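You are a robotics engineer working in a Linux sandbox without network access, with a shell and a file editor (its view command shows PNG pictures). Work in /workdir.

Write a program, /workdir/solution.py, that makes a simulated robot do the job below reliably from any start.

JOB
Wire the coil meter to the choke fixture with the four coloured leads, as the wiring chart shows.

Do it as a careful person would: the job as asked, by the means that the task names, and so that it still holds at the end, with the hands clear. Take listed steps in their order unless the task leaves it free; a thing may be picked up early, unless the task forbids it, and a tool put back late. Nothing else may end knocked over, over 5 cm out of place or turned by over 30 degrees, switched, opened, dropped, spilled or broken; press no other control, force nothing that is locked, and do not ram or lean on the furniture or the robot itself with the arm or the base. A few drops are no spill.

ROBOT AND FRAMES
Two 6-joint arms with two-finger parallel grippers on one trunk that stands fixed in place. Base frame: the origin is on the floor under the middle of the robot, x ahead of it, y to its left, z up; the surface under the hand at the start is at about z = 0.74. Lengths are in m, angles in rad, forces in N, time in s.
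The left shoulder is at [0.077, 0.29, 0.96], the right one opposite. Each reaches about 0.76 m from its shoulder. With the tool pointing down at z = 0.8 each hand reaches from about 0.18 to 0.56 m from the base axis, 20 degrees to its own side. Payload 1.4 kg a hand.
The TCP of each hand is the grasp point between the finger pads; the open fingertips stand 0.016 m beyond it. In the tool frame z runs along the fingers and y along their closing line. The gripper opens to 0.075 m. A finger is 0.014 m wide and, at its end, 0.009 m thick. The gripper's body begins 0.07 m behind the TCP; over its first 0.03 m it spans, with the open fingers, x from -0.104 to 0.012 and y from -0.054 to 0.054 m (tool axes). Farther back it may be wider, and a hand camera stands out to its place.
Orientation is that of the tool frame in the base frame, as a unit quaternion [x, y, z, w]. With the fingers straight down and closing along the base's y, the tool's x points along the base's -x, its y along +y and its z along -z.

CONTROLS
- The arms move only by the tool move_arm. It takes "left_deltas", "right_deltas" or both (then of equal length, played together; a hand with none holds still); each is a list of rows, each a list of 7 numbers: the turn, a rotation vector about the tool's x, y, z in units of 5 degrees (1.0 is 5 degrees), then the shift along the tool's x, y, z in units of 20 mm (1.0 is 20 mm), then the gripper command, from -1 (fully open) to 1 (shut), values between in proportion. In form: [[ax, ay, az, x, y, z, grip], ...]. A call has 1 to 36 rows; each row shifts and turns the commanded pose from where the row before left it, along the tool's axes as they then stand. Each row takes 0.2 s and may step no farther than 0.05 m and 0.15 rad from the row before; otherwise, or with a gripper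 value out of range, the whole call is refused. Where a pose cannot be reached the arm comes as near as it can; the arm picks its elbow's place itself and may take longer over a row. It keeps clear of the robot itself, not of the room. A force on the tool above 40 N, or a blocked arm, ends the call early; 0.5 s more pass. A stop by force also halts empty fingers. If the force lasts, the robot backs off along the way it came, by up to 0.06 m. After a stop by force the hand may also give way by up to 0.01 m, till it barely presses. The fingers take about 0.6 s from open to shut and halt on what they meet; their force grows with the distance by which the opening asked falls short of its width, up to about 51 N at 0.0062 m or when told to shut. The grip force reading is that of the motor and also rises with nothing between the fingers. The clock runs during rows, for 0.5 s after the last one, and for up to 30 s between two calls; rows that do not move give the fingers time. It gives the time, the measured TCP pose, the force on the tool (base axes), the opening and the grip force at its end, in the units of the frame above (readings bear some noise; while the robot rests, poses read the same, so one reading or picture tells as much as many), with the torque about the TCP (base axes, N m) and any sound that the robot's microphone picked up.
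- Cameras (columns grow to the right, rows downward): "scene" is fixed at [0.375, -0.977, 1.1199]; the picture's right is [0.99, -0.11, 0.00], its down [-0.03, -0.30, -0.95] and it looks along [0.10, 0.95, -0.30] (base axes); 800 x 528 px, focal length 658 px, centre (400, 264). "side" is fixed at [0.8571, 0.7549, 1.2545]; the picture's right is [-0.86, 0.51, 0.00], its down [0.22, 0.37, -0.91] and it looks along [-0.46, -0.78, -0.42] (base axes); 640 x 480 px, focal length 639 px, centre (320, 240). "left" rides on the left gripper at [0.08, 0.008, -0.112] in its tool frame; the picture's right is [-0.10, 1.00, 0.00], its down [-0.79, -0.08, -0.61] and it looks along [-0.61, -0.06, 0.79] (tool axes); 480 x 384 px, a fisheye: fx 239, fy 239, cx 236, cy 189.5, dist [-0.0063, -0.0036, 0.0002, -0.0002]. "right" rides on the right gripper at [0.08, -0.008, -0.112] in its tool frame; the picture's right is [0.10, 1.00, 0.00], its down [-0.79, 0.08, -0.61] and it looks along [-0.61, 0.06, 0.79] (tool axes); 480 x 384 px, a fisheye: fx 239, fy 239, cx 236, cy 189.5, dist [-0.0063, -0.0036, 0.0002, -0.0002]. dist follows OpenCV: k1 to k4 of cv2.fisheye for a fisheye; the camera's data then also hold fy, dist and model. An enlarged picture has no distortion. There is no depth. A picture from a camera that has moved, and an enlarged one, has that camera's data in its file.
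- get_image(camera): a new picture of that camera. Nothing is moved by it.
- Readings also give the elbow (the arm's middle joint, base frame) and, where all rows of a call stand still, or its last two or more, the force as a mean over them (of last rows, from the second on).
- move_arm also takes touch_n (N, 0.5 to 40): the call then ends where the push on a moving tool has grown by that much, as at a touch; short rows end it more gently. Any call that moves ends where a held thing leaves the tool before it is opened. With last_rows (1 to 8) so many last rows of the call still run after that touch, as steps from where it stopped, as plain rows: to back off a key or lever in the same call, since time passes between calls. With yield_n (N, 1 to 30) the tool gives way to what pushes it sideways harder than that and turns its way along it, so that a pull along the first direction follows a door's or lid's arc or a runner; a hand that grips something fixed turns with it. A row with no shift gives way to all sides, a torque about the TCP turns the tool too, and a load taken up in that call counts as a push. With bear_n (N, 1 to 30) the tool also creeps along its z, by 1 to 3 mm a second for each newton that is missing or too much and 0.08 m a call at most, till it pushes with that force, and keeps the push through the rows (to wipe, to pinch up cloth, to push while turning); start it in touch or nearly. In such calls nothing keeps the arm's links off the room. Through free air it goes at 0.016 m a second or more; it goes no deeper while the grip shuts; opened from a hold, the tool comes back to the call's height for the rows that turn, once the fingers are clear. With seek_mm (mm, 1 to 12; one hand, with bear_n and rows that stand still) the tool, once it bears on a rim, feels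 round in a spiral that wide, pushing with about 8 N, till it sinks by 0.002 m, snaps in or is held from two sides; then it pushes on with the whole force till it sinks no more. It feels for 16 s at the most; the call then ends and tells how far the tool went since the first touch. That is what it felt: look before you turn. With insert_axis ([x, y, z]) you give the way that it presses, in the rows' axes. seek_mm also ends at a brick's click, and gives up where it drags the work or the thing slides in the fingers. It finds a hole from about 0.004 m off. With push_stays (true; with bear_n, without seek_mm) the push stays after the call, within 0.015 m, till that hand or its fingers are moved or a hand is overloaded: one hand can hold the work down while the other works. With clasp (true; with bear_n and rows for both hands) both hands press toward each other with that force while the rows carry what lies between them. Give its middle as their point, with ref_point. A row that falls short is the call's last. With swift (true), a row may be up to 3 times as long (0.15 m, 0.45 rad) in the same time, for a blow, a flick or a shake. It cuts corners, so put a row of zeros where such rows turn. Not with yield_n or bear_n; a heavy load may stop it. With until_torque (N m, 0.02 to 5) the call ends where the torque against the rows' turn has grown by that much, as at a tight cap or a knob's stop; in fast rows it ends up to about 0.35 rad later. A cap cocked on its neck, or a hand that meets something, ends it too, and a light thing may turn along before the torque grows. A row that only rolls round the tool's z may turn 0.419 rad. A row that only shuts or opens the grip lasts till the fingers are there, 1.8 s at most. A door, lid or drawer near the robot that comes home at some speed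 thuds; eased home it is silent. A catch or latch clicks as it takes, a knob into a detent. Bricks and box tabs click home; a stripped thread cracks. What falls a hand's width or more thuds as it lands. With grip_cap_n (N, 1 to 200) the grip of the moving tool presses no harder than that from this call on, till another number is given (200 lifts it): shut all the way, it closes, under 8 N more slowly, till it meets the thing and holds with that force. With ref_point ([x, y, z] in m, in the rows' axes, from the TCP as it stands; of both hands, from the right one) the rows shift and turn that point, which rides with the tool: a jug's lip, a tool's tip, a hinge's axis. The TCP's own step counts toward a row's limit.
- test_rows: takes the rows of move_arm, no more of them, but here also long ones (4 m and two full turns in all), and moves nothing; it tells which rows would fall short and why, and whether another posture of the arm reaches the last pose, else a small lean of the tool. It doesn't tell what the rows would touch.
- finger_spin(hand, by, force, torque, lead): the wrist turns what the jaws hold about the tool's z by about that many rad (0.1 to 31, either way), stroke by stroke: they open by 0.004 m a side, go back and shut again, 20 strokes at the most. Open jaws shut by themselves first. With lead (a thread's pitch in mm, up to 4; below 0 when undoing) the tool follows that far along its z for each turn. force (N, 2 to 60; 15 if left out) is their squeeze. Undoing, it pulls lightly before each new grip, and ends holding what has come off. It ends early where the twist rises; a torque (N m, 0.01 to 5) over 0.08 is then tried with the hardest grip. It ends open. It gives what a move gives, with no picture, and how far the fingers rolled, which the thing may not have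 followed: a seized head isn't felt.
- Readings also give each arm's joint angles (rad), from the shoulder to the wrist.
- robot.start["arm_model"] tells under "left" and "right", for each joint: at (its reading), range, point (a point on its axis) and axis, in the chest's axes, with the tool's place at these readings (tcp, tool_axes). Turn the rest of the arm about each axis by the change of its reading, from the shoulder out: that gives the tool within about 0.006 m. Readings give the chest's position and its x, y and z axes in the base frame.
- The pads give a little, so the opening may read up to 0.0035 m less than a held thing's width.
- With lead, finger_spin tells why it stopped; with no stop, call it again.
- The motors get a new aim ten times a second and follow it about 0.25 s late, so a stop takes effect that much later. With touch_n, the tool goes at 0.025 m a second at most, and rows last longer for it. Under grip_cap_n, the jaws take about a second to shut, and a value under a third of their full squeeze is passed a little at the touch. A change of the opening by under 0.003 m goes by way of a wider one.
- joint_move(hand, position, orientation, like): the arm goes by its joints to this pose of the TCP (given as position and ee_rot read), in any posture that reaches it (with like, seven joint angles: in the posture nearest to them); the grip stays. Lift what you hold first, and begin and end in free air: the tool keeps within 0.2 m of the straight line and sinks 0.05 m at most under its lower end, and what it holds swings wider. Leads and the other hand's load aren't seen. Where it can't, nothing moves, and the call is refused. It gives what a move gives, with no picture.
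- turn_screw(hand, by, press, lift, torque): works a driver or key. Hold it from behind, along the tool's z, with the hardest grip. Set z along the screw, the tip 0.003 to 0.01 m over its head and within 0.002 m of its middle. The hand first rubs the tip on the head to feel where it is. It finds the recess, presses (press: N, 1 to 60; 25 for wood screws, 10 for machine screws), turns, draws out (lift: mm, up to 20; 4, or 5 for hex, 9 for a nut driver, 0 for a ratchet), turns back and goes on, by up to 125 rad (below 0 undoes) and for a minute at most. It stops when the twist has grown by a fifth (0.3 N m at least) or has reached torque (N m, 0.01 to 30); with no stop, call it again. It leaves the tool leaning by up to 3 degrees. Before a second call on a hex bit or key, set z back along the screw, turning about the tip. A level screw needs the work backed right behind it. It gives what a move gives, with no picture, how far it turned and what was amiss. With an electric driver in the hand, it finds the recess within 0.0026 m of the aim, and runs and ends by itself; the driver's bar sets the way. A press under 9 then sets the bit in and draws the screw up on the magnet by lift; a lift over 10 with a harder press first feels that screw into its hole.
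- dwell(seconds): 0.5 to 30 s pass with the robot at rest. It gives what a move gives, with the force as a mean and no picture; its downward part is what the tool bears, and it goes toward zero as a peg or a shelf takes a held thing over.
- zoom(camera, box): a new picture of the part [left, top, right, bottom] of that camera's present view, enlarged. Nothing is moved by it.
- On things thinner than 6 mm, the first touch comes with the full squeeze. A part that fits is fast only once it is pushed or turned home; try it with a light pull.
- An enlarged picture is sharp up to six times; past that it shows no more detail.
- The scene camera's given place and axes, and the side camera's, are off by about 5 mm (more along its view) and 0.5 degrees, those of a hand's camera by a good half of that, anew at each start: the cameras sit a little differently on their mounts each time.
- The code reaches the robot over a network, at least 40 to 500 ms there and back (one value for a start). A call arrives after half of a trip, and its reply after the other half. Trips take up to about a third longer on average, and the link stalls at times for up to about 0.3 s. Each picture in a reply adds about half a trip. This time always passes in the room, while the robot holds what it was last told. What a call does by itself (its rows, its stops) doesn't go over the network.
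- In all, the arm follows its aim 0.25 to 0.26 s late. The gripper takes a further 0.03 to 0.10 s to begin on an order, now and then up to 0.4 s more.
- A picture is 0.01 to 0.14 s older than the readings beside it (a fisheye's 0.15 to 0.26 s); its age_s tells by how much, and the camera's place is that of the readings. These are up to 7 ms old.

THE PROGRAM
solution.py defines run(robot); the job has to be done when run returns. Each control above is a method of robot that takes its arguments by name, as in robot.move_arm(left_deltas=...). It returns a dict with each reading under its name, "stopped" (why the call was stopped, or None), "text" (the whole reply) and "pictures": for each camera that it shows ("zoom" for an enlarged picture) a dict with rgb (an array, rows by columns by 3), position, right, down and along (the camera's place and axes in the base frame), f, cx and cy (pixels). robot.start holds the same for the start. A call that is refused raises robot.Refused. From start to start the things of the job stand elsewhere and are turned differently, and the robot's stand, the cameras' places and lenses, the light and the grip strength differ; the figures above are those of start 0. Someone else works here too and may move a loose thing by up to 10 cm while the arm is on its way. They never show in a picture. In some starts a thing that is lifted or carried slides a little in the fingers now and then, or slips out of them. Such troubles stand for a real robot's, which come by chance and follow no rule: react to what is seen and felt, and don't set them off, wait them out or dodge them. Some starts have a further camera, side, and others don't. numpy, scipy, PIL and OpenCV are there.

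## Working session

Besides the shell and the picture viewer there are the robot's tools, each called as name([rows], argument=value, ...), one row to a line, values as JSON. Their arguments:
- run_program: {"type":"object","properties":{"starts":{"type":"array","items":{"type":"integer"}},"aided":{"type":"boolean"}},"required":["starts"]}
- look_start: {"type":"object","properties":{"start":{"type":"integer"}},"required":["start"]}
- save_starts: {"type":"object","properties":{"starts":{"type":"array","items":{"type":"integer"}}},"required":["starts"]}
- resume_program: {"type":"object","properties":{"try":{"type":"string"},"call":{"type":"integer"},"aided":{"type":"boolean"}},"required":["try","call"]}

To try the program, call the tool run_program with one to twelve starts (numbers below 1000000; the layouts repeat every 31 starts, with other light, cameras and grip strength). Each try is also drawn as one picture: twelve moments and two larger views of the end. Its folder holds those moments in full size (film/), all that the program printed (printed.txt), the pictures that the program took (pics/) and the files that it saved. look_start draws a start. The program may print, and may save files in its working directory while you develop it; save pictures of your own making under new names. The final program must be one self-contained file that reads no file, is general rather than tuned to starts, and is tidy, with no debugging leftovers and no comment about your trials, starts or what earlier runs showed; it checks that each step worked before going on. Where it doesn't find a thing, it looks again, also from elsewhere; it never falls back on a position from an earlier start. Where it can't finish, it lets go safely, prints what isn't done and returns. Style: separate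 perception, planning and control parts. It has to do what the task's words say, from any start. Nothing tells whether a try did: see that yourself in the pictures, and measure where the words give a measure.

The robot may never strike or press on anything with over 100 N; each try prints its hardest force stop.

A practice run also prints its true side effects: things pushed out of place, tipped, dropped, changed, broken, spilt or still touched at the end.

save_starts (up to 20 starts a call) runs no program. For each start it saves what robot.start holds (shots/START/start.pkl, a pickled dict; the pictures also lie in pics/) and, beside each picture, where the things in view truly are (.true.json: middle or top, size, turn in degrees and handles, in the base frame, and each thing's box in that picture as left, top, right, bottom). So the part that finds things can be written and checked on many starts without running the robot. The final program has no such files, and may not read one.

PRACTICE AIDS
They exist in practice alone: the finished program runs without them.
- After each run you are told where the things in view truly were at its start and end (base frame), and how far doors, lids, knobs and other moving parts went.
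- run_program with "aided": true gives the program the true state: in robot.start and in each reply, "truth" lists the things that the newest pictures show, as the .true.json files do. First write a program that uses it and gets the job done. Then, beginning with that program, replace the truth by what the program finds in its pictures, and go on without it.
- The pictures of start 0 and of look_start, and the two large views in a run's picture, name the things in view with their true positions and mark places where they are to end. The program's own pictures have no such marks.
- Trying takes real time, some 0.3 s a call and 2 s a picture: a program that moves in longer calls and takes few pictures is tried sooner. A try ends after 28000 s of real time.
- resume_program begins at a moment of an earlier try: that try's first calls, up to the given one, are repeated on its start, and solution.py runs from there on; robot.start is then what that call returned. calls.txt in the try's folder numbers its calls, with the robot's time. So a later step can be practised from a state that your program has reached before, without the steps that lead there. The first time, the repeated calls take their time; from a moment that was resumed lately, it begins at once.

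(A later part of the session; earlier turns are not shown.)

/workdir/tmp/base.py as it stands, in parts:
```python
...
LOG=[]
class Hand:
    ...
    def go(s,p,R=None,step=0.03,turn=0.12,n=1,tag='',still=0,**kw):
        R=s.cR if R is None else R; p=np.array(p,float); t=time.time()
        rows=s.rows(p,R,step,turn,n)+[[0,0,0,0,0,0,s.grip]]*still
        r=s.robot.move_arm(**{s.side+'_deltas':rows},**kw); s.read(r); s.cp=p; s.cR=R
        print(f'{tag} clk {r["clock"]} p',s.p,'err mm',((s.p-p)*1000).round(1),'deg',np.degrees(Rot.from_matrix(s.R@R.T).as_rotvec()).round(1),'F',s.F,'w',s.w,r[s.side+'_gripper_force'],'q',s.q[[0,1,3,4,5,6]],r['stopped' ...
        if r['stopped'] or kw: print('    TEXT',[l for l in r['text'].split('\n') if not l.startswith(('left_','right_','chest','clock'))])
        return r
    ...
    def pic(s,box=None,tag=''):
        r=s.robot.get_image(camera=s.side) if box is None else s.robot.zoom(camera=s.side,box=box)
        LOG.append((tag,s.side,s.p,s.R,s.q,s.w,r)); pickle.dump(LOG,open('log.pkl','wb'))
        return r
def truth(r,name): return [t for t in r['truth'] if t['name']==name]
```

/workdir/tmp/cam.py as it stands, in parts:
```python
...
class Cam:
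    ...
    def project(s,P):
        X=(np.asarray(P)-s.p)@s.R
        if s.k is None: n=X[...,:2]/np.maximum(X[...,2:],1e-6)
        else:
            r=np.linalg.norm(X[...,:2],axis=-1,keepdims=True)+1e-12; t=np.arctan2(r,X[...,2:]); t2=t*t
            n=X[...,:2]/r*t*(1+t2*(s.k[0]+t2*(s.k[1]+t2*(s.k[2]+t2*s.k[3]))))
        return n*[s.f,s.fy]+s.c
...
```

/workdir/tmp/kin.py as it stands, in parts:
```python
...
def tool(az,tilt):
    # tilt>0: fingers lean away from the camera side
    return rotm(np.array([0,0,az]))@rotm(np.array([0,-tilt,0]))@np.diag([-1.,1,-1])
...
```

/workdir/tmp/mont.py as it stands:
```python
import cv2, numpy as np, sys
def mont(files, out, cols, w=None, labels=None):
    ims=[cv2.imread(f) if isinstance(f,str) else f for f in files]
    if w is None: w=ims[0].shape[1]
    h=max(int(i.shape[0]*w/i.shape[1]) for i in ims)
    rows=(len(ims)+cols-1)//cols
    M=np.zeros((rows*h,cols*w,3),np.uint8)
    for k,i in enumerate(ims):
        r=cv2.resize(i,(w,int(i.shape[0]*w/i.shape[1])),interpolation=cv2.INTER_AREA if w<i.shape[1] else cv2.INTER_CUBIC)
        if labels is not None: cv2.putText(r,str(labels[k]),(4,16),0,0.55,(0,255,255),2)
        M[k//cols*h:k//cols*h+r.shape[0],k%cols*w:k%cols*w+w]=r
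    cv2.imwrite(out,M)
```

```bash
cd /workdir; ls runs; for d in runs/00[4-9]*; do echo $d; cat $d/printed.txt | cut -c1-330; done
```

```text
003_start0
004_start0
004_start2
004_start21
runs/004_start0
above clk 1.9 p [0.2895 0.1601 0.8252] err mm [ 1.5 -1.5  2.3] deg [ 0.2 -0.4 -0. ] F [-2.5  0.4  1. ] w 0.0353 0.1 q [0.398 0.766 1.621 1.248 1.408 0.304] None 2.5s
+y clk 4.2 p [0.2901 0.1609 0.825 ] err mm [ 2.1 -1.7  2.1] deg [ 0.2 -0.4 -0. ] F [-0.9  0.   0.6] w 0.0353 0.0 q [0.396 0.764 1.621 1.248 1.408 0.302] None 1.5s
+y clk 5.2 p [0.2902 0.1615 0.8245] err mm [ 2.2 -2.1  1.6] deg [ 0.2 -0.4 -0. ] F [-0.3 -0.4  0.5] w 0.0353 0.0 q [0.393 0.766 1.621 1.248 1.408 0.3  ] None 1.3s
+y clk 6.3 p [0.289  0.162  0.8242] err mm [ 1.  -2.6  1.3] deg [ 0.3 -0.2  0.1] F [ 0.2  0.  -0.2] w 0.0353 0.1 q [0.393 0.766 1.627 1.244 1.408 0.3  ] None 2.1s
+y clk 7.4 p [0.2878 0.1644 0.8236] err mm [-0.2 -1.2  0.7] deg [0.3 0.2 0.1] F [-0.6  0.7 -0.1] w 0.0353 0.1 q [0.387 0.766 1.634 1.244 1.408 0.295] None 1.4s
-y clk 8.4 p [0.2877 0.1641 0.8236] err mm [-0.3 -0.5  0.7] deg [0.3 0.2 0.1] F [0.3 0.2 0.5] w 0.0353 0.0 q [0.387 0.766 1.632 1.244 1.408 0.297] None 1.4s
-y clk 9.5 p [0.2877 0.1635 0.8236] err mm [-0.3 -0.1  0.7] deg [ 0.3  0.2 -0. ] F [-0.4  0.  -0.3] w 0.0353 0.1 q [0.389 0.766 1.632 1.244 1.408 0.297] None 1.3s
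-y clk 10.5 p [0.2877 0.1633 0.8237] err mm [-0.3  0.7  0.8] deg [ 0.3  0.2 -0. ] F [-1.1  1.3  0. ] w 0.0353 0.1 q [0.391 0.766 1.632 1.244 1.408 0.297] None 1.3s
-y clk 11.6 p [0.2874 0.1628 0.8236] err mm [-0.6  1.2  0.7] deg [ 0.2  0.  -0.1] F [-0.8  0.2 -0.4] w 0.0353 0.1 q [0.393 0.766 1.632 1.244 1.407 0.297] None 2.4s
low clk 12.8 p [0.2902 0.1619 0.7739] err mm [2.2 0.3 1. ] deg [ 0.1 -0.3 -0.1] F [-1.2 -0.3  1.5] w 0.0353 0.1 q [0.393 0.885 1.642 1.108 1.407 0.297] None 1.6s
fix clk 13.8 p [0.2881 0.1624 0.7729] err mm [ 2.3  1.1 -0. ] deg [ 0.2 -0.1 -0.1] F [1.3 0.6 1.1] w 0.0353 0.0 q [0.393 0.883 1.653 1.103 1.407 0.298] None 1.5s
touch clk 15.9 p [0.2881 0.1623 0.7695] err mm [ 2.3  1.  31.6] deg [ 0.1 -0.3 -0.1] F [ 1.  -0.2  1.1] w 0.0353 0.0 q [0.393 0.89  1.655 1.091 1.407 0.297] stopped in row 3 (left hand): the force on the tool changed by as much as was asked; the commanded pose now lies on the row's line, as far along as the tool got 2.6s
    TEXT ["left joints allow a turn about the tool's z of: [2.443, -1.745]", "stopped in row 3 (left hand): the force on the tool changed by as much as was asked; the commanded pose now lies on the row's line, as far along as the tool got"]
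zero clk 17.0 p [0.2876 0.1623 0.7695] err mm [-0.5  0.   0. ] deg [ 0.1  0.1 -0.1] F [0.8 0.8 0.1] w 0.0353 0.0 q [0.394 0.89  1.656 1.091 1.407 0.297] None 3.0s
up clk 18.6 p [0.2867 0.1627 0.77  ] err mm [-1.4  0.4 -1.5] deg [ 0.1  0.2 -0.1] F [ 0.7  0.4 -0.7] w 0.0353 0.0 q [0.394 0.888 1.66  1.091 1.407 0.298] None 1.9s
close clk 20.1 p [0.2854 0.1621 0.7713] err mm [-2.7 -0.2 -0.2] deg [0.  0.6 0. ] F [-0.1  0.2 -0.4] w 0.0 39.4 q [0.396 0.888 1.658 1.1   1.405 0.298] None 2.7s
[{'name': 'blue plug', 'centre': [0.282, 0.206, 0.746], 'size': [0.013, 0.013, 0.052], 'yaw': -93.0, 'tilt': 90, 'foot_top_z': [0.74, 0.753]}, {'name': 'blue plug', 'centre': [0.28, 0.163, 0.746], 'size': [0.013, 0.013, 0.052], 'yaw': -93.0, 'tilt': 90, 'foot_top_z': [0.74, 0.753]}]
lift clk 22.2 p [0.2848 0.1626 0.8891] err mm [-3.3  0.3 -2.4] deg [ 0.2  0.8 -0.1] F [-0.8  0.  -2. ] w 0.0 39.1 q [0.394 0.646 1.557 1.447 1.405 0.298] None 3.1s
[{'name': 'blue plug', 'centre': [0.282, 0.206, 0.746], 'size': [0.013, 0.013, 0.052], 'yaw': -93.0, 'tilt': 90, 'foot_top_z': [0.74, 0.753]}, {'name': 'blue plug', 'centre': [0.28, 0.163, 0.746], 'size': [0.013, 0.013, 0.052], 'yaw': -93.0, 'tilt': 90, 'foot_top_z': [0.74, 0.753]}]
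hover clk 26.4 p [0.4396 0.0275 0.8627] err mm [-1.4 -1.   2.7] deg [-0.7  0.7  0.1] F [ 1.3 -0.9  0.8] w 0.0 39.5 q [ 0.808  0.428  2.107 -0.258  2.238  0.499] None 4.2s
[{'name': 'blue plug', 'centre': [0.282, 0.206, 0.746], 'size': [0.013, 0.013, 0.052], 'yaw': -93.0, 'tilt': 90, 'foot_top_z': [0.74, 0.753]}, {'name': 'blue plug', 'centre': [0.28, 0.163, 0.746], 'size': [0.013, 0.013, 0.052], 'yaw': -93.0, 'tilt': 90, 'foot_top_z': [0.74, 0.753]}]
hover2 clk 29.6 p [0.4421 0.0264 0.8349] err mm [-1.9 -2.1  1.9] deg [-0.4  0.7  0. ] F [-1.6  0.9  1.3] w 0.0 39.4 q [ 0.806  0.513  2.119 -0.356  2.239  0.494] None 1.5s
[{'name': 'blue plug', 'centre': [0.282, 0.206, 0.746], 'size': [0.013, 0.013, 0.052], 'yaw': -93.0, 'tilt': 90, 'foot_top_z': [0.74, 0.753]}, {'name': 'blue plug', 'centre': [0.28, 0.163, 0.746], 'size': [0.013, 0.013, 0.052], 'yaw': -93.0, 'tilt': 90, 'foot_top_z': [0.74, 0.753]}]
runs/004_start2
above clk 2.5 p [0.2682 0.3658 0.8247] err mm [-1.8 -1.5  1.8] deg [-0.2 -0.1  0.1] F [-0.7 -0.8  0.7] w 0.0351 0.1 q [-0.211  0.644  1.855  1.159  1.655 -0.154] None 3.3s
+y clk 3.9 p [0.2689 0.367  0.8237] err mm [-1.1 -1.3  0.8] deg [-0.2  0.   0.2] F [-0.2 -0.3  0. ] w 0.0351 0.0 q [-0.215  0.649  1.85   1.159  1.656 -0.157] None 1.0s
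+y clk 4.8 p [0.2696 0.3682 0.8235] err mm [-0.4 -1.1  0.6] deg [-0.3 -0.1  0.1] F [-0.8 -1.1  0.1] w 0.0351 0.0 q [-0.218  0.651  1.847  1.159  1.656 -0.159] None 1.0s
+y clk 5.7 p [0.2697 0.3684 0.8235] err mm [-0.3 -1.9  0.6] deg [-0.3 -0.1  0.1] F [-0.4 -0.5  1.2] w 0.0351 0.1 q [-0.218  0.651  1.847  1.159  1.658 -0.161] None 1.0s
+y clk 6.6 p [0.2696 0.3698 0.8233] err mm [-0.4 -1.5  0.4] deg [-0.3 -0.1  0.1] F [-0.9 -0.9  0.4] w 0.0351 0.0 q [-0.222  0.653  1.845  1.159  1.66  -0.164] None 2.0s
-y clk 7.5 p [0.2697 0.3696 0.8234] err mm [-0.3 -0.7  0.5] deg [-0.3 -0.1  0.1] F [-0.5 -0.2 -0.6] w 0.0351 0.1 q [-0.222  0.653  1.845  1.159  1.66  -0.164] None 1.4s
-y clk 8.3 p [0.2697 0.3693 0.8234] err mm [-0.3  0.   0.5] deg [-0.3 -0.1 -0. ] F [0.2 0.2 0.1] w 0.0351 0.1 q [-0.22   0.653  1.845  1.159  1.658 -0.164] None 1.1s
-y clk 9.2 p [0.2702 0.3685 0.8235] err mm [0.2 0.2 0.6] deg [-0.2 -0.2 -0.2] F [ 1.2  0.6 -0.6] w 0.0351 0.0 q [-0.216  0.651  1.845  1.161  1.658 -0.162] None 1.1s
-y clk 10.1 p [0.2701 0.3686 0.8234] err mm [0.1 1.3 0.5] deg [-0.3 -0.1 -0. ] F [-0.3 -0.5 -1. ] w 0.0351 0.0 q [-0.216  0.653  1.845  1.161  1.658 -0.162] None 1.2s
low clk 11.2 p [0.2712 0.3689 0.7747] err mm [1.2 1.6 1.8] deg [-0.2 -0.5 -0.1] F [0.9 0.1 0.8] w 0.0351 0.1 q [-0.218  0.778  1.861  1.012  1.66  -0.161] None 1.9s
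fix clk 12.1 p [0.2691 0.3669 0.7737] err mm [0.3 1.2 0.8] deg [-0.2 -0.1 -0.1] F [0.6 0.5 0.1] w 0.0351 0.0 q [-0.213  0.778  1.871  1.009  1.658 -0.157] None 1.9s
touch clk 14.2 p [0.2686 0.3669 0.7616] err mm [-0.2  1.2 23.7] deg [-0.1  0.  -0.1] F [ 0.2 -0.3  0.8] w 0.0351 0.0 q [-0.213  0.813  1.871  0.974  1.658 -0.155] stopped in row 6 (left hand): the force on the tool changed by as much as was asked; the commanded pose now lies on the row's line, as far along as the tool got 2.6s
    TEXT ["left joints allow a turn about the tool's z of: [1.92, -2.269]", "stopped in row 6 (left hand): the force on the tool changed by as much as was asked; the commanded pose now lies on the row's line, as far along as the tool got"]
zero clk 15.1 p [0.2686 0.3669 0.7616] err mm [0. 0. 0.] deg [0. 0. 0.] F [-0.8  0.5  0.2] w 0.0351 0.0 q [-0.213  0.813  1.871  0.974  1.658 -0.155] None 1.2s
up clk 16.3 p [0.2686 0.3667 0.7617] err mm [ 0.  -0.2 -1.9] deg [0. 0. 0.] F [ 0.8  0.1 -0.7] w 0.0351 0.1 q [-0.211  0.813  1.871  0.976  1.658 -0.155] None 2.1s
close clk 17.6 p [0.2686 0.3666 0.7617] err mm [ 0.  -0.3 -1.9] deg [0. 0. 0.] F [-0.6 -0.4 -0.4] w 0.0106 55.7 q [-0.211  0.813  1.871  0.976  1.66  -0.155] None 3.0s
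[{'name': 'blue plug', 'centre': [0.261, 0.367, 0.747], 'size': [0.013, 0.013, 0.052], 'yaw': -93.0, 'tilt': 90, 'foot_top_z': [0.74, 0.753]}, {'name': 'blue plug', 'centre': [0.263, 0.323, 0.746], 'size': [0.013, 0.013, 0.052], 'yaw': -88.0, 'tilt': 90, 'foot_top_z': [0.74, 0.753]}]
lift clk 19.4 p [0.2688 0.3663 0.8799] err mm [ 0.2 -0.6 -3.7] deg [-0.   0.3 -0.1] F [-1.1  0.  -1. ] w 0.0106 56.1 q [-0.209  0.532  1.784  1.347  1.658 -0.154] None 4.6s
[{'name': 'blue plug', 'centre': [0.261, 0.367, 0.865], 'size': [0.013, 0.013, 0.052], 'yaw': -93.0, 'tilt': 90, 'foot_top_z': [0.858, 0.871]}, {'name': 'blue plug', 'centre': [0.262, 0.32, 0.747], 'size': [0.013, 0.013, 0.052], 'yaw': -91.0, 'tilt': 90, 'foot_top_z': [0.738, 0.755]}]
hover clk 23.1 p [0.393  0.1282 0.8601] err mm [ 1.  -0.3  0.1] deg [-0.3  0.3  0.3] F [-0.4 -0.6  1.3] w 0.0106 56.1 q [ 0.682  0.129  2.567 -0.478  2.149  0.398] None 9.3s
[{'name': 'blue plug', 'centre': [0.406, 0.131, 0.85], 'size': [0.013, 0.013, 0.052], 'yaw': -91.0, 'tilt': 5, 'foot_top_z': [0.823, 0.877]}, {'name': 'blue plug', 'centre': [0.262, 0.316, 0.747], 'size': [0.013, 0.013, 0.052], 'yaw': -107.0, 'tilt': 90, 'foot_top_z': [0.738, 0.755]}]
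hover2 clk 25.3 p [0.3963 0.128  0.8322] err mm [ 1.3 -0.5 -0.8] deg [-0.1  0.1  0.4] F [-0.1 -1.9  1.5] w 0.0106 56.0 q [ 0.677  0.258  2.588 -0.634  2.149  0.389] None 2.9s
[{'name': 'blue plug', 'centre': [0.409, 0.13, 0.822], 'size': [0.013, 0.013, 0.052], 'yaw': -92.0, 'tilt': 5, 'foot_top_z': [0.796, 0.849]}, {'name': 'blue plug', 'centre': [0.262, 0.317, 0.747], 'size': [0.013, 0.013, 0.052], 'yaw': -108.0, 'tilt': 90, 'foot_top_z': [0.738, 0.756]}]
runs/004_start21
above clk 2.1 p [0.3003 0.3253 0.8259] err mm [-0.7 -1.   3. ] deg [-0.3  0.   0.1] F [-2.7 -0.7  0.2] w 0.0349 0.1 q [-0.084  0.721  1.709  1.236  1.59  -0.044] None 3.0s
+y clk 3.9 p [0.3012 0.3265 0.8255] err mm [ 0.2 -0.8  2.6] deg [-0.3 -0.2  0.2] F [-0.3  0.7  0.8] w 0.0349 0.1 q [-0.087  0.721  1.707  1.234  1.59  -0.045] None 1.1s
+y clk 4.9 p [0.3009 0.328  0.8256] err mm [-0.1 -0.3  2.7] deg [-0.3 -0.1  0.2] F [-0.3 -0.8  1.5] w 0.0349 0.0 q [-0.093  0.723  1.707  1.234  1.593 -0.049] None 1.1s
+y clk 5.9 p [0.3009 0.3285 0.8256] err mm [-0.1 -0.8  2.7] deg [-0.3 -0.2  0.2] F [-1.   0.4  0.4] w 0.0349 0.1 q [-0.093  0.723  1.707  1.234  1.593 -0.051] None 1.1s
+y clk 6.8 p [0.3009 0.3297 0.8255] err mm [-0.1 -0.6  2.6] deg [-0.3 -0.1  0.2] F [-0.8 -0.2  0.1] w 0.0349 0.1 q [-0.096  0.723  1.707  1.234  1.595 -0.052] None 2.2s
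-y clk 7.8 p [0.301  0.3296 0.8253] err mm [0.  0.3 2.4] deg [-0.3 -0.2  0.2] F [-0.5 -0.2  0.1] w 0.0349 0.1 q [-0.096  0.723  1.707  1.232  1.595 -0.052] None 1.3s
-y clk 8.8 p [0.3011 0.3285 0.8245] err mm [0.1 0.2 1.6] deg [-0.3 -0.3 -0. ] F [ 1.4  0.3 -0.3] w 0.0349 0.1 q [-0.093  0.723  1.71   1.227  1.593 -0.052] None 1.3s
-y clk 9.8 p [0.3011 0.3281 0.8244] err mm [0.1 0.8 1.5] deg [-0.3 -0.3 -0. ] F [-0.7 -0.3  0.7] w 0.0349 0.1 q [-0.091  0.723  1.709  1.229  1.593 -0.051] None 1.1s
-y clk 10.7 p [0.3009 0.3274 0.8244] err mm [-0.1  1.1  1.5] deg [-0.3 -0.3 -0. ] F [-0.1  0.1  0.5] w 0.0349 0.0 q [-0.089  0.723  1.709  1.229  1.593 -0.049] None 1.2s
low clk 11.9 p [0.3023 0.3273 0.7762] err mm [1.3 1.  3.3] deg [-0.2 -0.3 -0. ] F [-2.5  0.3  1.5] w 0.0349 0.1 q [-0.087  0.843  1.724  1.094  1.595 -0.049] None 1.7s
fix clk 12.9 p [0.3016 0.3262 0.7755] err mm [1.9 0.9 2.6] deg [-0.2 -0.2  0.1] F [0.7 0.4 0.7] w 0.0349 0.0 q [-0.086  0.845  1.724  1.093  1.593 -0.045] None 2.0s
touch clk 15.1 p [0.3011 0.3266 0.7625] err mm [ 1.4  1.3 24.6] deg [-0.1 -0.2 -0.1] F [0.9 0.5 1.4] w 0.0349 0.1 q [-0.086  0.878  1.726  1.058  1.593 -0.045] stopped in row 5 (left hand): the force on the tool changed by as much as was asked; the commanded pose now lies on the row's line, as far along as the tool got 2.7s
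    TEXT ["left joints allow a turn about the tool's z of: [2.094, -2.094]", "stopped in row 5 (left hand): the force on the tool changed by as much as was asked; the commanded pose now lies on the row's line, as far along as the tool got"]
zero clk 16.0 p [0.3011 0.3266 0.7625] err mm [0. 0. 0.] deg [0. 0. 0.] F [0.7 0.6 0.7] w 0.0349 0.1 q [-0.086  0.878  1.726  1.058  1.593 -0.045] None 1.2s
up clk 17.4 p [0.2983 0.3263 0.7628] err mm [-2.8 -0.3 -1.7] deg [-0.1  0.3  0. ] F [ 0.6 -0.8 -0.8] w 0.0349 0.0 q [-0.086  0.873  1.738  1.056  1.593 -0.045] None 1.9s
close clk 18.8 p [0.2983 0.3263 0.7629] err mm [-2.8 -0.3 -1.6] deg [-0.1  0.4  0. ] F [-0.5  0.1 -0.8] w 0.0113 50.8 q [-0.086  0.874  1.737  1.058  1.593 -0.045] None 3.7s
[{'name': 'blue plug', 'centre': [0.293, 0.328, 0.747], 'size': [0.013, 0.013, 0.052], 'yaw': -88.0, 'tilt': 90, 'foot_top_z': [0.74, 0.753]}, {'name': 'blue plug', 'centre': [0.295, 0.283, 0.746], 'size': [0.013, 0.013, 0.052], 'yaw': -88.0, 'tilt': 90, 'foot_top_z': [0.74, 0.753]}]
lift clk 20.8 p [0.3003 0.3259 0.8804] err mm [-0.8 -0.7 -4.1] deg [0.  0.5 0.1] F [-0.8  1.1 -0.6] w 0.0113 51.5 q [-0.084  0.62   1.639  1.41   1.593 -0.042] None 4.9s
[{'name': 'blue plug', 'centre': [0.295, 0.328, 0.864], 'size': [0.013, 0.013, 0.052], 'yaw': -88.0, 'tilt': 90, 'foot_top_z': [0.857, 0.87]}, {'name': 'blue plug', 'centre': [0.295, 0.28, 0.747], 'size': [0.013, 0.013, 0.052], 'yaw': -89.0, 'tilt': 90, 'foot_top_z': [0.738, 0.755]}]
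hover clk 24.8 p [0.3912 0.128  0.8584] err mm [-0.8 -0.5 -1.6] deg [0.  0.6 0.4] F [0.5 0.9 0.8] w 0.0113 50.9 q [ 0.688  0.131  2.567 -0.473  2.154  0.4  ] None 10.2s
[{'name': 'blue plug', 'centre': [0.405, 0.129, 0.855], 'size': [0.013, 0.013, 0.052], 'yaw': -90.0, 'tilt': 1, 'foot_top_z': [0.829, 0.881]}, {'name': 'blue plug', 'centre': [0.293, 0.275, 0.747], 'size': [0.013, 0.013, 0.052], 'yaw': -95.0, 'tilt': 90, 'foot_top_z': [0.738, 0.755]}]
hover2 clk 27.4 p [0.3944 0.1275 0.831 ] err mm [-0.6 -1.  -2. ] deg [0.2 0.5 0.4] F [ 0.2 -1.5  1. ] w 0.0113 50.6 q [ 0.682  0.258  2.587 -0.621  2.154  0.394] None 3.2s
[{'name': 'blue plug', 'centre': [0.408, 0.127, 0.828], 'size': [0.013, 0.013, 0.052], 'yaw': -90.0, 'tilt': 1, 'foot_top_z': [0.802, 0.854]}, {'name': 'blue plug', 'centre': [0.293, 0.276, 0.747], 'size': [0.013, 0.013, 0.052], 'yaw': -95.0, 'tilt': 90, 'foot_top_z': [0.738, 0.756]}]
```

```bash
cd /workdir; ls runs/004_start2/pics/*.png | tr '\n' ' '; python3 -c "
import sys,glob; sys.path.insert(0,'tmp')
from mont import *
f=sorted(glob.glob('runs/004_start2/pics/0*.png'))[4:]
mont(f,'tmp/a.png',4,480,[x.split('/')[-1] for x in f])
"; for d in runs/004*; do stat -c '%y %n' $d/solution.py $d/printed.txt $d/film.png; done
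```

```text
runs/004_start2/pics/000_left.png runs/004_start2/pics/000_right.png runs/004_start2/pics/000_scene.png runs/004_start2/pics/000_side.png runs/004_start2/pics/002_left.png runs/004_start2/pics/003_zoom.png runs/004_start2/pics/016_zoom.png runs/004_start2/pics/019_zoom.png runs/004_start2/pics/023_zoom.png runs/004_start2/pics/025_zoom.png runs/004_start2/pics/028_left.png runs/004_start2/pics/029_zoom.png runs/004_start2/pics/030_scene.png runs/004_start2/pics/031_side.png runs/004_start2/pics/033_zoom.png runs/004_start2/pics/034_zoom.png 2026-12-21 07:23:27.480335581 +0000 runs/004_start0/solution.py
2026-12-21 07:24:33.974440343 +0000 runs/004_start0/printed.txt
1970-01-01 00:00:00.000000000 +0000 runs/004_start0/film.png
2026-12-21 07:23:27.672451290 +0000 runs/004_start2/solution.py
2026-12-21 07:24:40.222440282 +0000 runs/004_start2/printed.txt
1970-01-01 00:00:00.000000000 +0000 runs/004_start2/film.png
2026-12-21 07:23:26.530054186 +0000 runs/004_start21/solution.py
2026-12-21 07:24:42.270440263 +0000 runs/004_start21/printed.txt
1970-01-01 00:00:00.000000000 +0000 runs/004_start21/film.png
```

View /workdir/tmp/a.png

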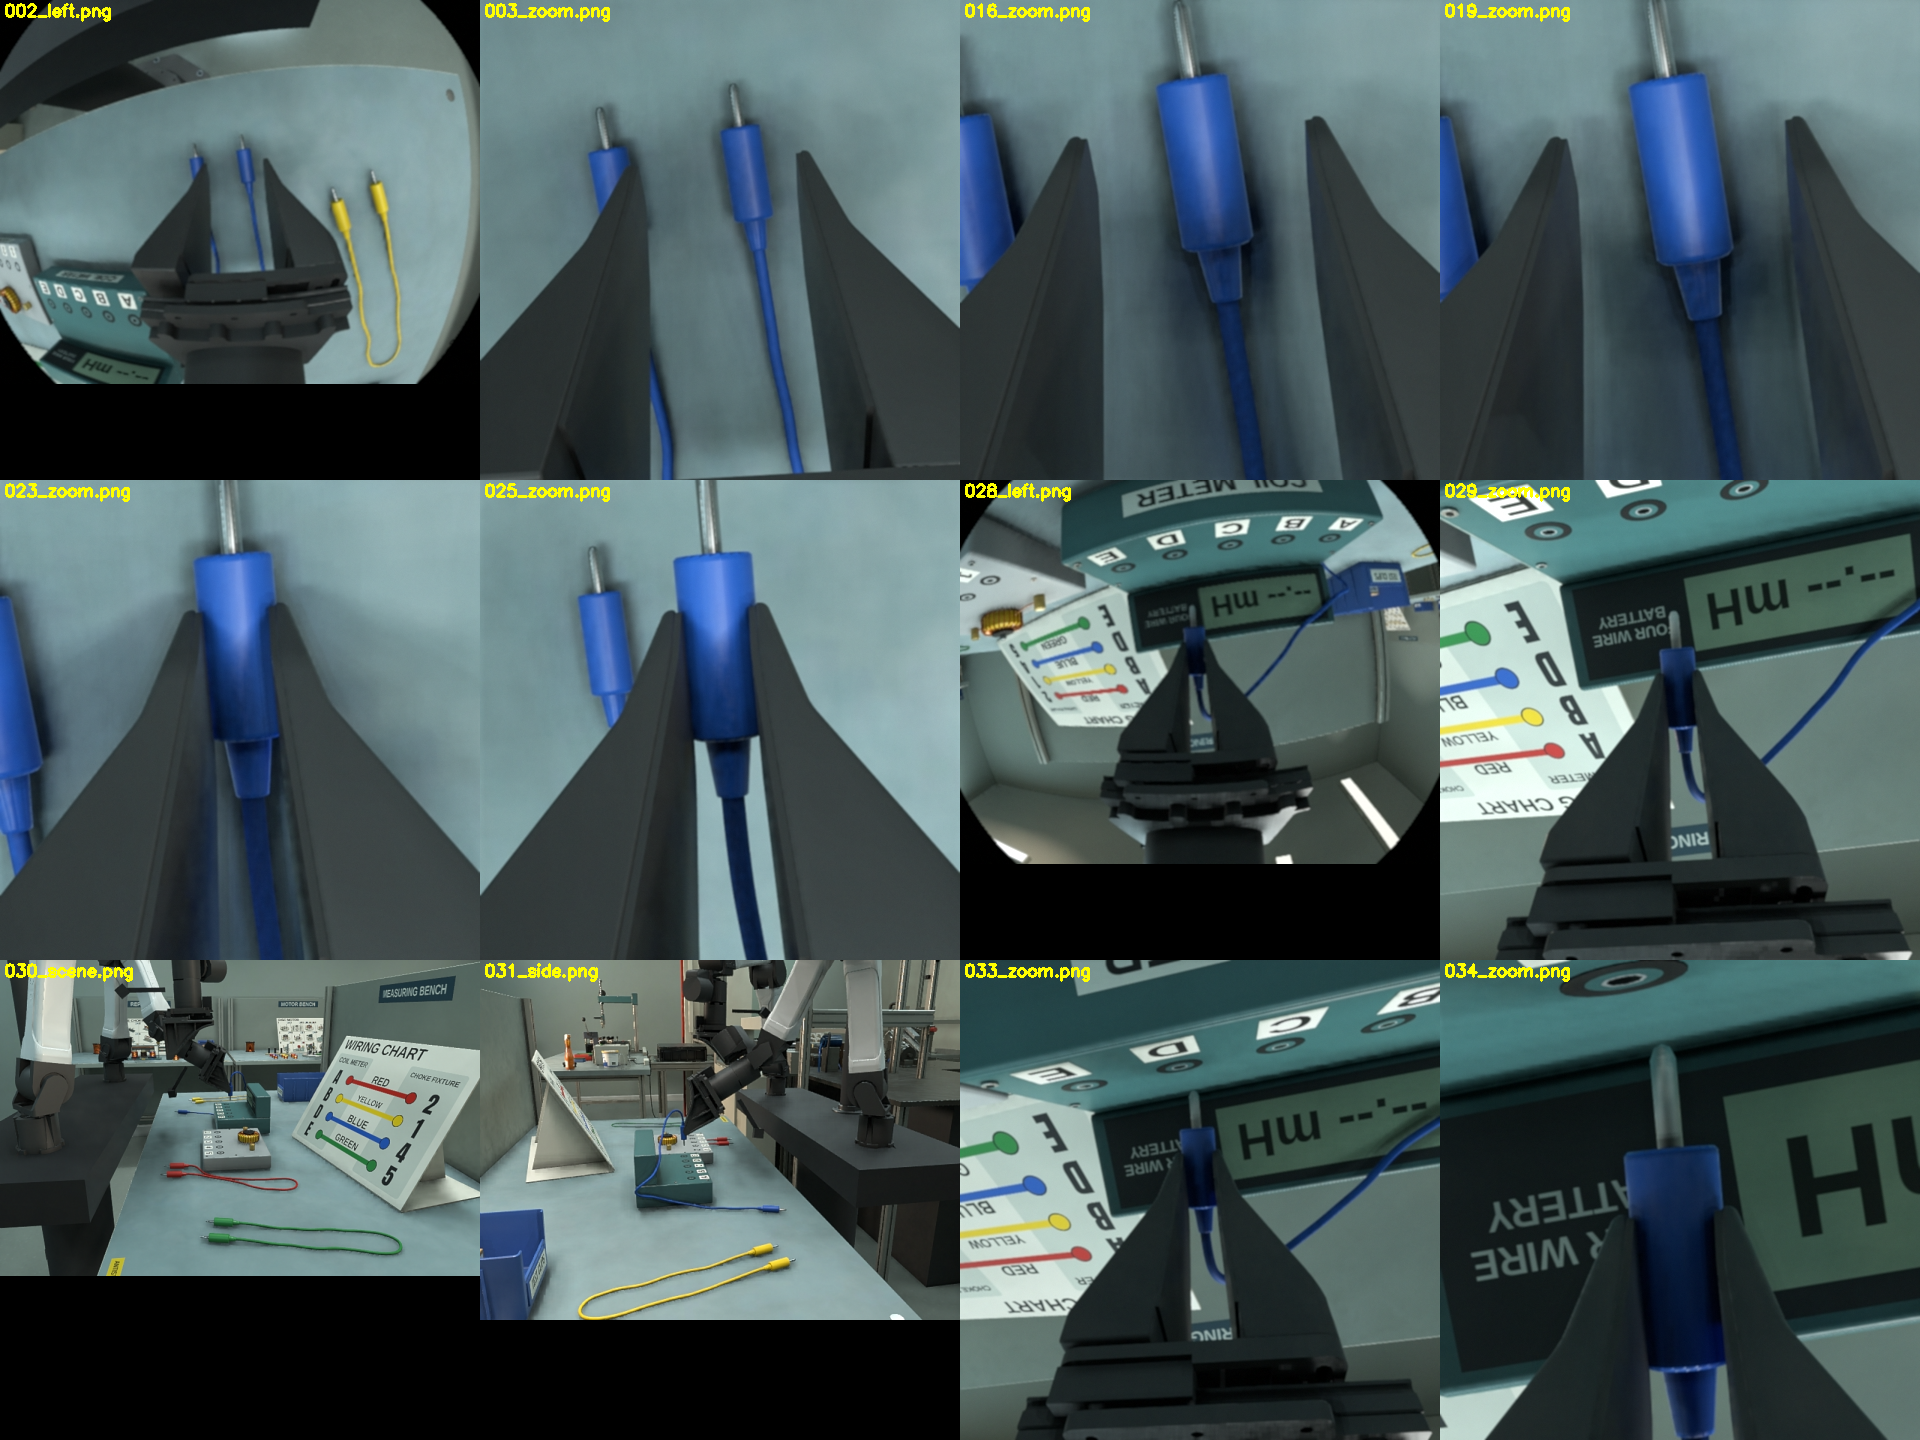

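View /workdir/runs/004_start0/film.png

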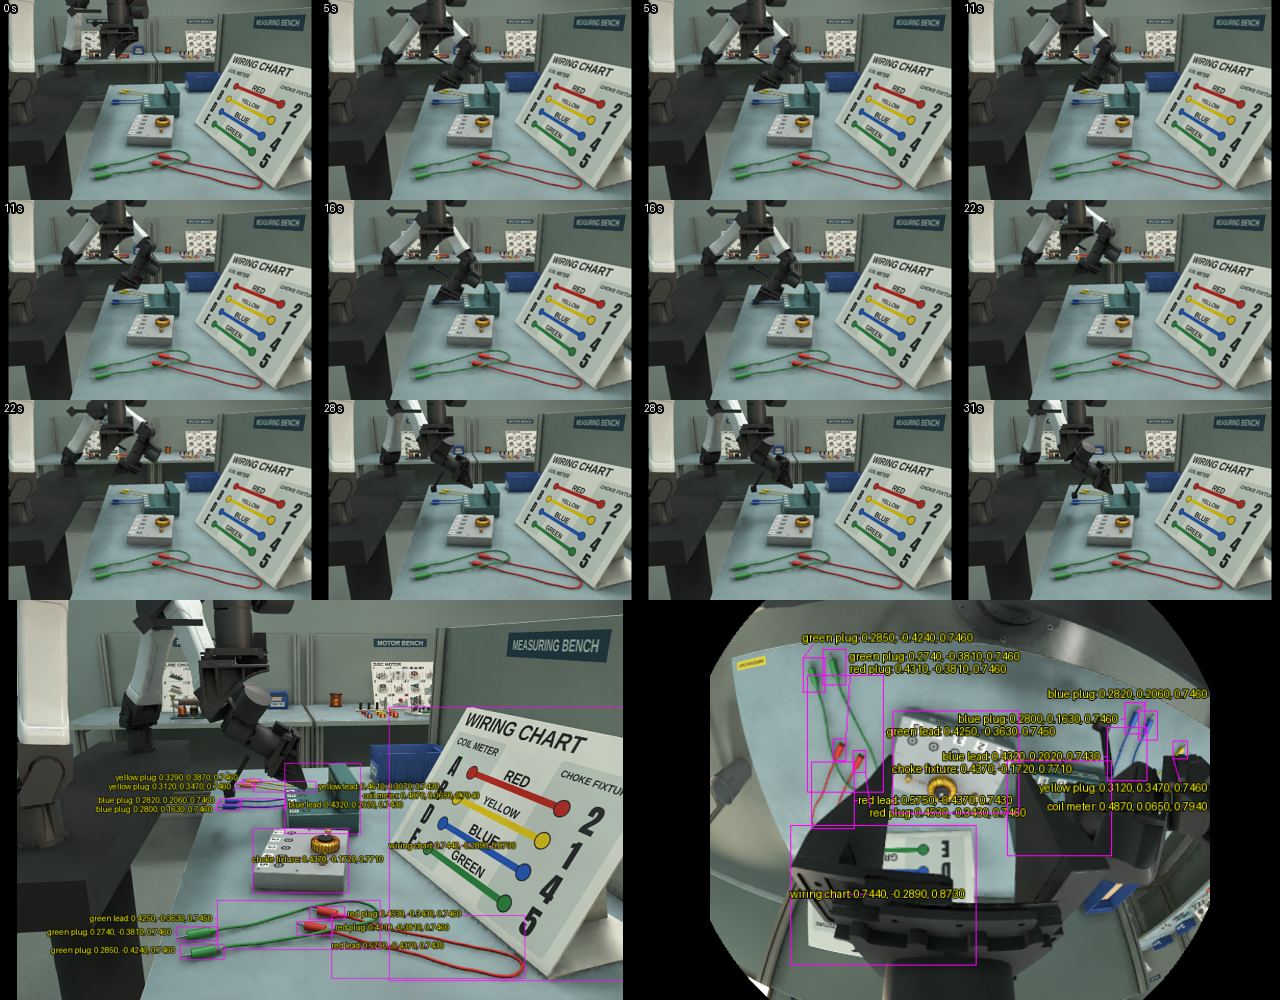

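```bash
cd /workdir; cat > solution.py <<'E'
import sys; sys.path.insert(0,'/workdir/tmp')
from base import *
def run(robot):
    sys.stdout=open('log.txt','w')
    T=robot.start; H=Hand(robot,'left'); G=Hand(robot,'right')
    def zoom_at(cam,P,half):
        c=Cam(T['pictures'][cam]); uv=c.project(P); h=half*c.f/np.linalg.norm(P-c.p)
        r=robot.zoom(camera=cam,box=[int(uv[0]-h),int(uv[1]-h*.7),int(uv[0]+h),int(uv[1]+h*.7)]); LOG.append(('fixed',cam,None,None,None,None,r))
    for name,A in (('coil meter',H),('choke fixture',G)):
        m=truth(T,name)[0]; c=np.array(m['centre']); az=np.radians(m['yaw']+90); d=np.array([np.cos(az),np.sin(az),0])
        S=c-0.036*d; S[2]=0.78
        home=A.cp.copy(),A.cR.copy()
        for cam in ('scene','side'):
            if cam in T['pictures']: zoom_at(cam,c,0.13)
        for tilt,dist,daz in ((-25,0.22,0),(0,0.21,0.3),(0,0.2,-0.3),(30,0.2,0),(60,0.17,0)):
            R=tool(az+daz,np.radians(tilt)); v=R@np.array([-0.3,0,0.95]); v/=np.linalg.norm(v)
            if tilt>=30: v=R@np.array([-0.15,0,0.95]); v/=np.linalg.norm(v)
            p=S-dist*v-R@np.array([0.08,0,-0.112]); p[2]=max(p[2],0.865)
            A.go(p,R,tag=f'{name} {tilt}')
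            r=A.pic(tag=name); cm=Cam(r['pictures'][A.side]); uv=cm.project(S)
            h=min(uv[1],120); A.pic([int(uv[0]-125),max(0,int(uv[1]-125)),int(uv[0]+125),int(uv[1]+125)],tag=name)
        A.go(*home,tag='home')
E
```

```text
(no output)
```

run_program(starts=[10,2,27], aided=true)

```text
start 10: the program ran to its end; ended at 29 s after 36 calls; force stops 0; side effects: none; picture: runs/005_start10/film.png
truly, at the start (base frame, m): red lead middle [0.365, -0.378, 0.743]; red plug middle [0.248, -0.278, 0.746], turned -123.0 degrees; red plug middle [0.224, -0.315, 0.746], turned -123.0 degrees; yellow lead middle [0.454, 0.424, 0.743]; yellow plug middle [0.3, 0.439, 0.746], turned -87.0 degrees; yellow plug middle [0.303, 0.395, 0.746], turned -87.0 degrees; blue lead middle [0.403, 0.216, 0.743]; blue plug middle [0.254, 0.234, 0.746], turned -98.0 degrees; blue plug middle [0.248, 0.19, 0.746], turned -98.0 degrees; green lead middle [0.458, -0.527, 0.743]; green plug middle [0.337, -0.432, 0.746], turned -120.0 degrees; green plug middle [0.315, -0.47, 0.746], turned -120.0 degrees; coil meter middle [0.437, 0.065, 0.794], turned -90.0 degrees; choke fixture middle [0.488, -0.158, 0.771], turned -95.0 degrees
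truly, at the end (base frame, m): red lead middle [0.365, -0.378, 0.743]; red plug middle [0.248, -0.278, 0.746], turned -123.0 degrees; red plug middle [0.224, -0.315, 0.746], turned -123.0 degrees; yellow lead middle [0.454, 0.424, 0.743]; yellow plug middle [0.3, 0.439, 0.746], turned -87.0 degrees; yellow plug middle [0.303, 0.395, 0.746], turned -87.0 degrees; blue lead middle [0.403, 0.216, 0.743]; blue plug middle [0.254, 0.234, 0.746], turned -98.0 degrees; blue plug middle [0.248, 0.19, 0.746], turned -98.0 degrees; green lead middle [0.458, -0.527, 0.743]; green plug middle [0.337, -0.432, 0.746], turned -120.0 degrees; green plug middle [0.315, -0.47, 0.746], turned -120.0 degrees; coil meter middle [0.437, 0.065, 0.794], turned -90.0 degrees; choke fixture middle [0.488, -0.158, 0.771], turned -95.0 degrees

start 2: the program ran to its end; ended at 28 s after 36 calls; force stops 0; side effects: none; picture: runs/005_start2/film.png
truly, at the start (base frame, m): red lead middle [0.395, -0.214, 0.743]; red plug middle [0.262, -0.137, 0.746], turned -95.0 degrees; red plug middle [0.258, -0.181, 0.746], turned -95.0 degrees; yellow lead middle [0.459, 0.512, 0.743]; yellow plug middle [0.306, 0.493, 0.746], turned -75.0 degrees; yellow plug middle [0.318, 0.45, 0.746], turned -75.0 degrees; blue lead middle [0.415, 0.35, 0.743]; blue plug middle [0.262, 0.367, 0.746], turned -88.0 degrees; blue plug middle [0.263, 0.323, 0.746], turned -88.0 degrees; green lead middle [0.489, -0.43, 0.743]; green plug middle [0.345, -0.374, 0.746], turned -103.0 degrees; green plug middle [0.335, -0.417, 0.746], turned -103.0 degrees; choke fixture middle [0.395, -0.07, 0.771], turned -91.0 degrees; coil meter middle [0.438, 0.165, 0.794], turned -90.0 degrees
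truly, at the end (base frame, m): red lead middle [0.395, -0.214, 0.743]; red plug middle [0.262, -0.137, 0.746], turned -95.0 degrees; red plug middle [0.258, -0.181, 0.746], turned -95.0 degrees; yellow lead middle [0.459, 0.512, 0.743]; yellow plug middle [0.306, 0.493, 0.746], turned -75.0 degrees; yellow plug middle [0.318, 0.45, 0.746], turned -75.0 degrees; blue lead middle [0.415, 0.35, 0.743]; blue plug middle [0.262, 0.367, 0.746], turned -88.0 degrees; blue plug middle [0.263, 0.323, 0.746], turned -88.0 degrees; green lead middle [0.489, -0.43, 0.743]; green plug middle [0.345, -0.374, 0.746], turned -103.0 degrees; green plug middle [0.335, -0.417, 0.746], turned -103.0 degrees; coil meter middle [0.438, 0.165, 0.794], turned -90.0 degrees; choke fixture middle [0.395, -0.07, 0.771], turned -91.0 degrees

start 27: the program ran to its end; ended at 39 s after 36 calls; force stops 0; side effects: none; picture: runs/005_start27/film.png
truly, at the start (base frame, m): red lead middle [0.477, -0.264, 0.743]; red plug middle [0.355, -0.17, 0.746], turned -120.0 degrees; red plug middle [0.333, -0.208, 0.746], turned -120.0 degrees; yellow lead middle [0.444, 0.446, 0.743]; yellow plug middle [0.306, 0.494, 0.746], turned -115.0 degrees; yellow plug middle [0.287, 0.454, 0.746], turned -115.0 degrees; blue lead middle [0.565, 0.393, 0.743]; blue plug middle [0.411, 0.381, 0.746], turned -78.0 degrees; blue plug middle [0.421, 0.338, 0.746], turned -78.0 degrees; green lead middle [0.488, -0.403, 0.743]; green plug middle [0.34, -0.36, 0.746], turned -98.0 degrees; green plug middle [0.334, -0.403, 0.746], turned -98.0 degrees; choke fixture middle [0.477, -0.07, 0.771], turned -85.0 degrees; coil meter middle [0.487, 0.165, 0.794], turned -90.0 degrees
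truly, at the end (base frame, m): red lead middle [0.477, -0.264, 0.743]; red plug middle [0.355, -0.17, 0.746], turned -120.0 degrees; red plug middle [0.333, -0.208, 0.746], turned -120.0 degrees; yellow lead middle [0.444, 0.446, 0.743]; yellow plug middle [0.306, 0.494, 0.746], turned -115.0 degrees; yellow plug middle [0.287, 0.454, 0.746], turned -115.0 degrees; blue lead middle [0.565, 0.393, 0.743]; blue plug middle [0.411, 0.381, 0.746], turned -78.0 degrees; blue plug middle [0.421, 0.338, 0.746], turned -78.0 degrees; green lead middle [0.488, -0.403, 0.743]; green plug middle [0.34, -0.36, 0.746], turned -98.0 degrees; green plug middle [0.334, -0.403, 0.746], turned -98.0 degrees; coil meter middle [0.487, 0.165, 0.794], turned -90.0 degrees; choke fixture middle [0.477, -0.07, 0.771], turned -85.0 degrees
```

```bash
cd /workdir; cut -c1-200 runs/005_start10/log.txt; python3 -c "
import sys,glob; sys.path.insert(0,'tmp')
from mont import *
f=sorted(glob.glob('runs/005_start10/pics/0*zoom.png'))
mont(f,'tmp/a.png',5,390,[x.split('/')[-1] for x in f])
"
```

```text
coil meter -25 clk 2.1 p [0.3572 0.0661 0.9272] err mm [-97.6   1.1  62.2] deg [  0.3 -12.7  -0.1] F [-0.6 -0.3 -0.1] w 0.075 0.0 q [0.559 0.773 1.021 1.532 1.461 0.548] None 2.5s
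coil meter 0 clk 4.3 p [0.3219 0.0707 0.9207] err mm [-95.1   0.7  52.4] deg [ -0.1 -12.3  -0.3] F [ 2.3 -1.4  1. ] w 0.075 0.0 q [0.679 0.246 1.768 0.956 1.702 0.962] None 2.0s
coil meter 0 clk 6.5 p [0.3227 0.0631 0.9185] err mm [-97.2   3.9  53.5] deg [  0.1 -12.6   0.4] F [ 0.1  1.1 -1.1] w 0.075 0.0 q [0.75  0.333 1.663 0.984 1.721 0.445] None 2.5s
coil meter 30 clk 8.9 p [0.3034 0.0671 0.9274] err mm [-97.1   2.1  48.9] deg [  0.3 -12.5  -0.5] F [ 0.8 -1.1  0.5] w 0.075 0.0 q [ 0.96  -0.035  2.164  0.527  2.155  0.801] None 2.3s
coil meter 60 clk 11.1 p [0.2881 0.0658 0.9135] err mm [-91.2   0.8  48.5] deg [-0.5 -8.4 -0.3] F [0.1 0.  1.7] w 0.075 0.1 q [ 1.204 -0.08   2.545 -0.072  2.616  0.759] None 2.0s
home clk 14.1 p [0.1516 0.0699 1.019 ] err mm [-111.5    1.4   28. ] deg [ 0.2 -9.2 -0.2] F [-0.8  1.  -1.4] w 0.075 0.1 q [ 1.133 -0.065  1.712  1.435  1.719  1.121] None 2.8s
choke fixture -25 clk 16.3 p [ 0.4003 -0.164   0.923 ] err mm [-105.4   -4.4   58. ] deg [ -0.6 -12.5   2.4] F [-2.1 -0.8 -0.7] w 0.0748 0.1 q [0.305 0.763 1.059 1.524 1.494 0.342] None 2.2s
choke fixture 0 clk 18.6 p [ 0.3638 -0.1572  0.9182] err mm [-104.7   -5.9   49.9] deg [ -0.2 -11.8   1.9] F [ 1.7  0.8 -0.5] w 0.0748 0.0 q [0.459 0.257 1.765 0.935 1.663 0.204] None 2.6s
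choke fixture 0 clk 20.8 p [ 0.3658 -0.169   0.9152] err mm [-104.6   -6.7   50.2] deg [ -0.4 -12.    2.7] F [ 1.8 -0.2  0.4] w 0.0748 0.1 q [0.358 0.206 1.843 0.899 1.646 0.689] None 2.0s
choke fixture 30 clk 23.4 p [ 0.3441 -0.1612  0.9262] err mm [-107.5   -6.4   47.7] deg [ -0.1 -11.8   2.2] F [2.1 0.5 0.9] w 0.0748 0.0 q [ 0.6   -0.202  2.332  0.387  1.977  0.518] None 2.8s
choke fixture 60 clk 25.6 p [ 0.3284 -0.1597  0.9099] err mm [-102.1   -6.7   44.9] deg [  0.3 -12.2   2.4] F [0.7 0.  1.1] w 0.0748 0.1 q [ 0.864 -0.291  2.875 -0.534  2.414  0.389] None 2.7s
home clk 28.7 p [ 0.1606 -0.1809  0.9995] err mm [-127.6  -12.7    9.8] deg [ -0.6 -12.3   2.4] F [-0.7 -0.1 -2.2] w 0.0748 0.1 q [ 0.84  -0.456  2.077  1.375  1.728  0.784] None 3.2s
```

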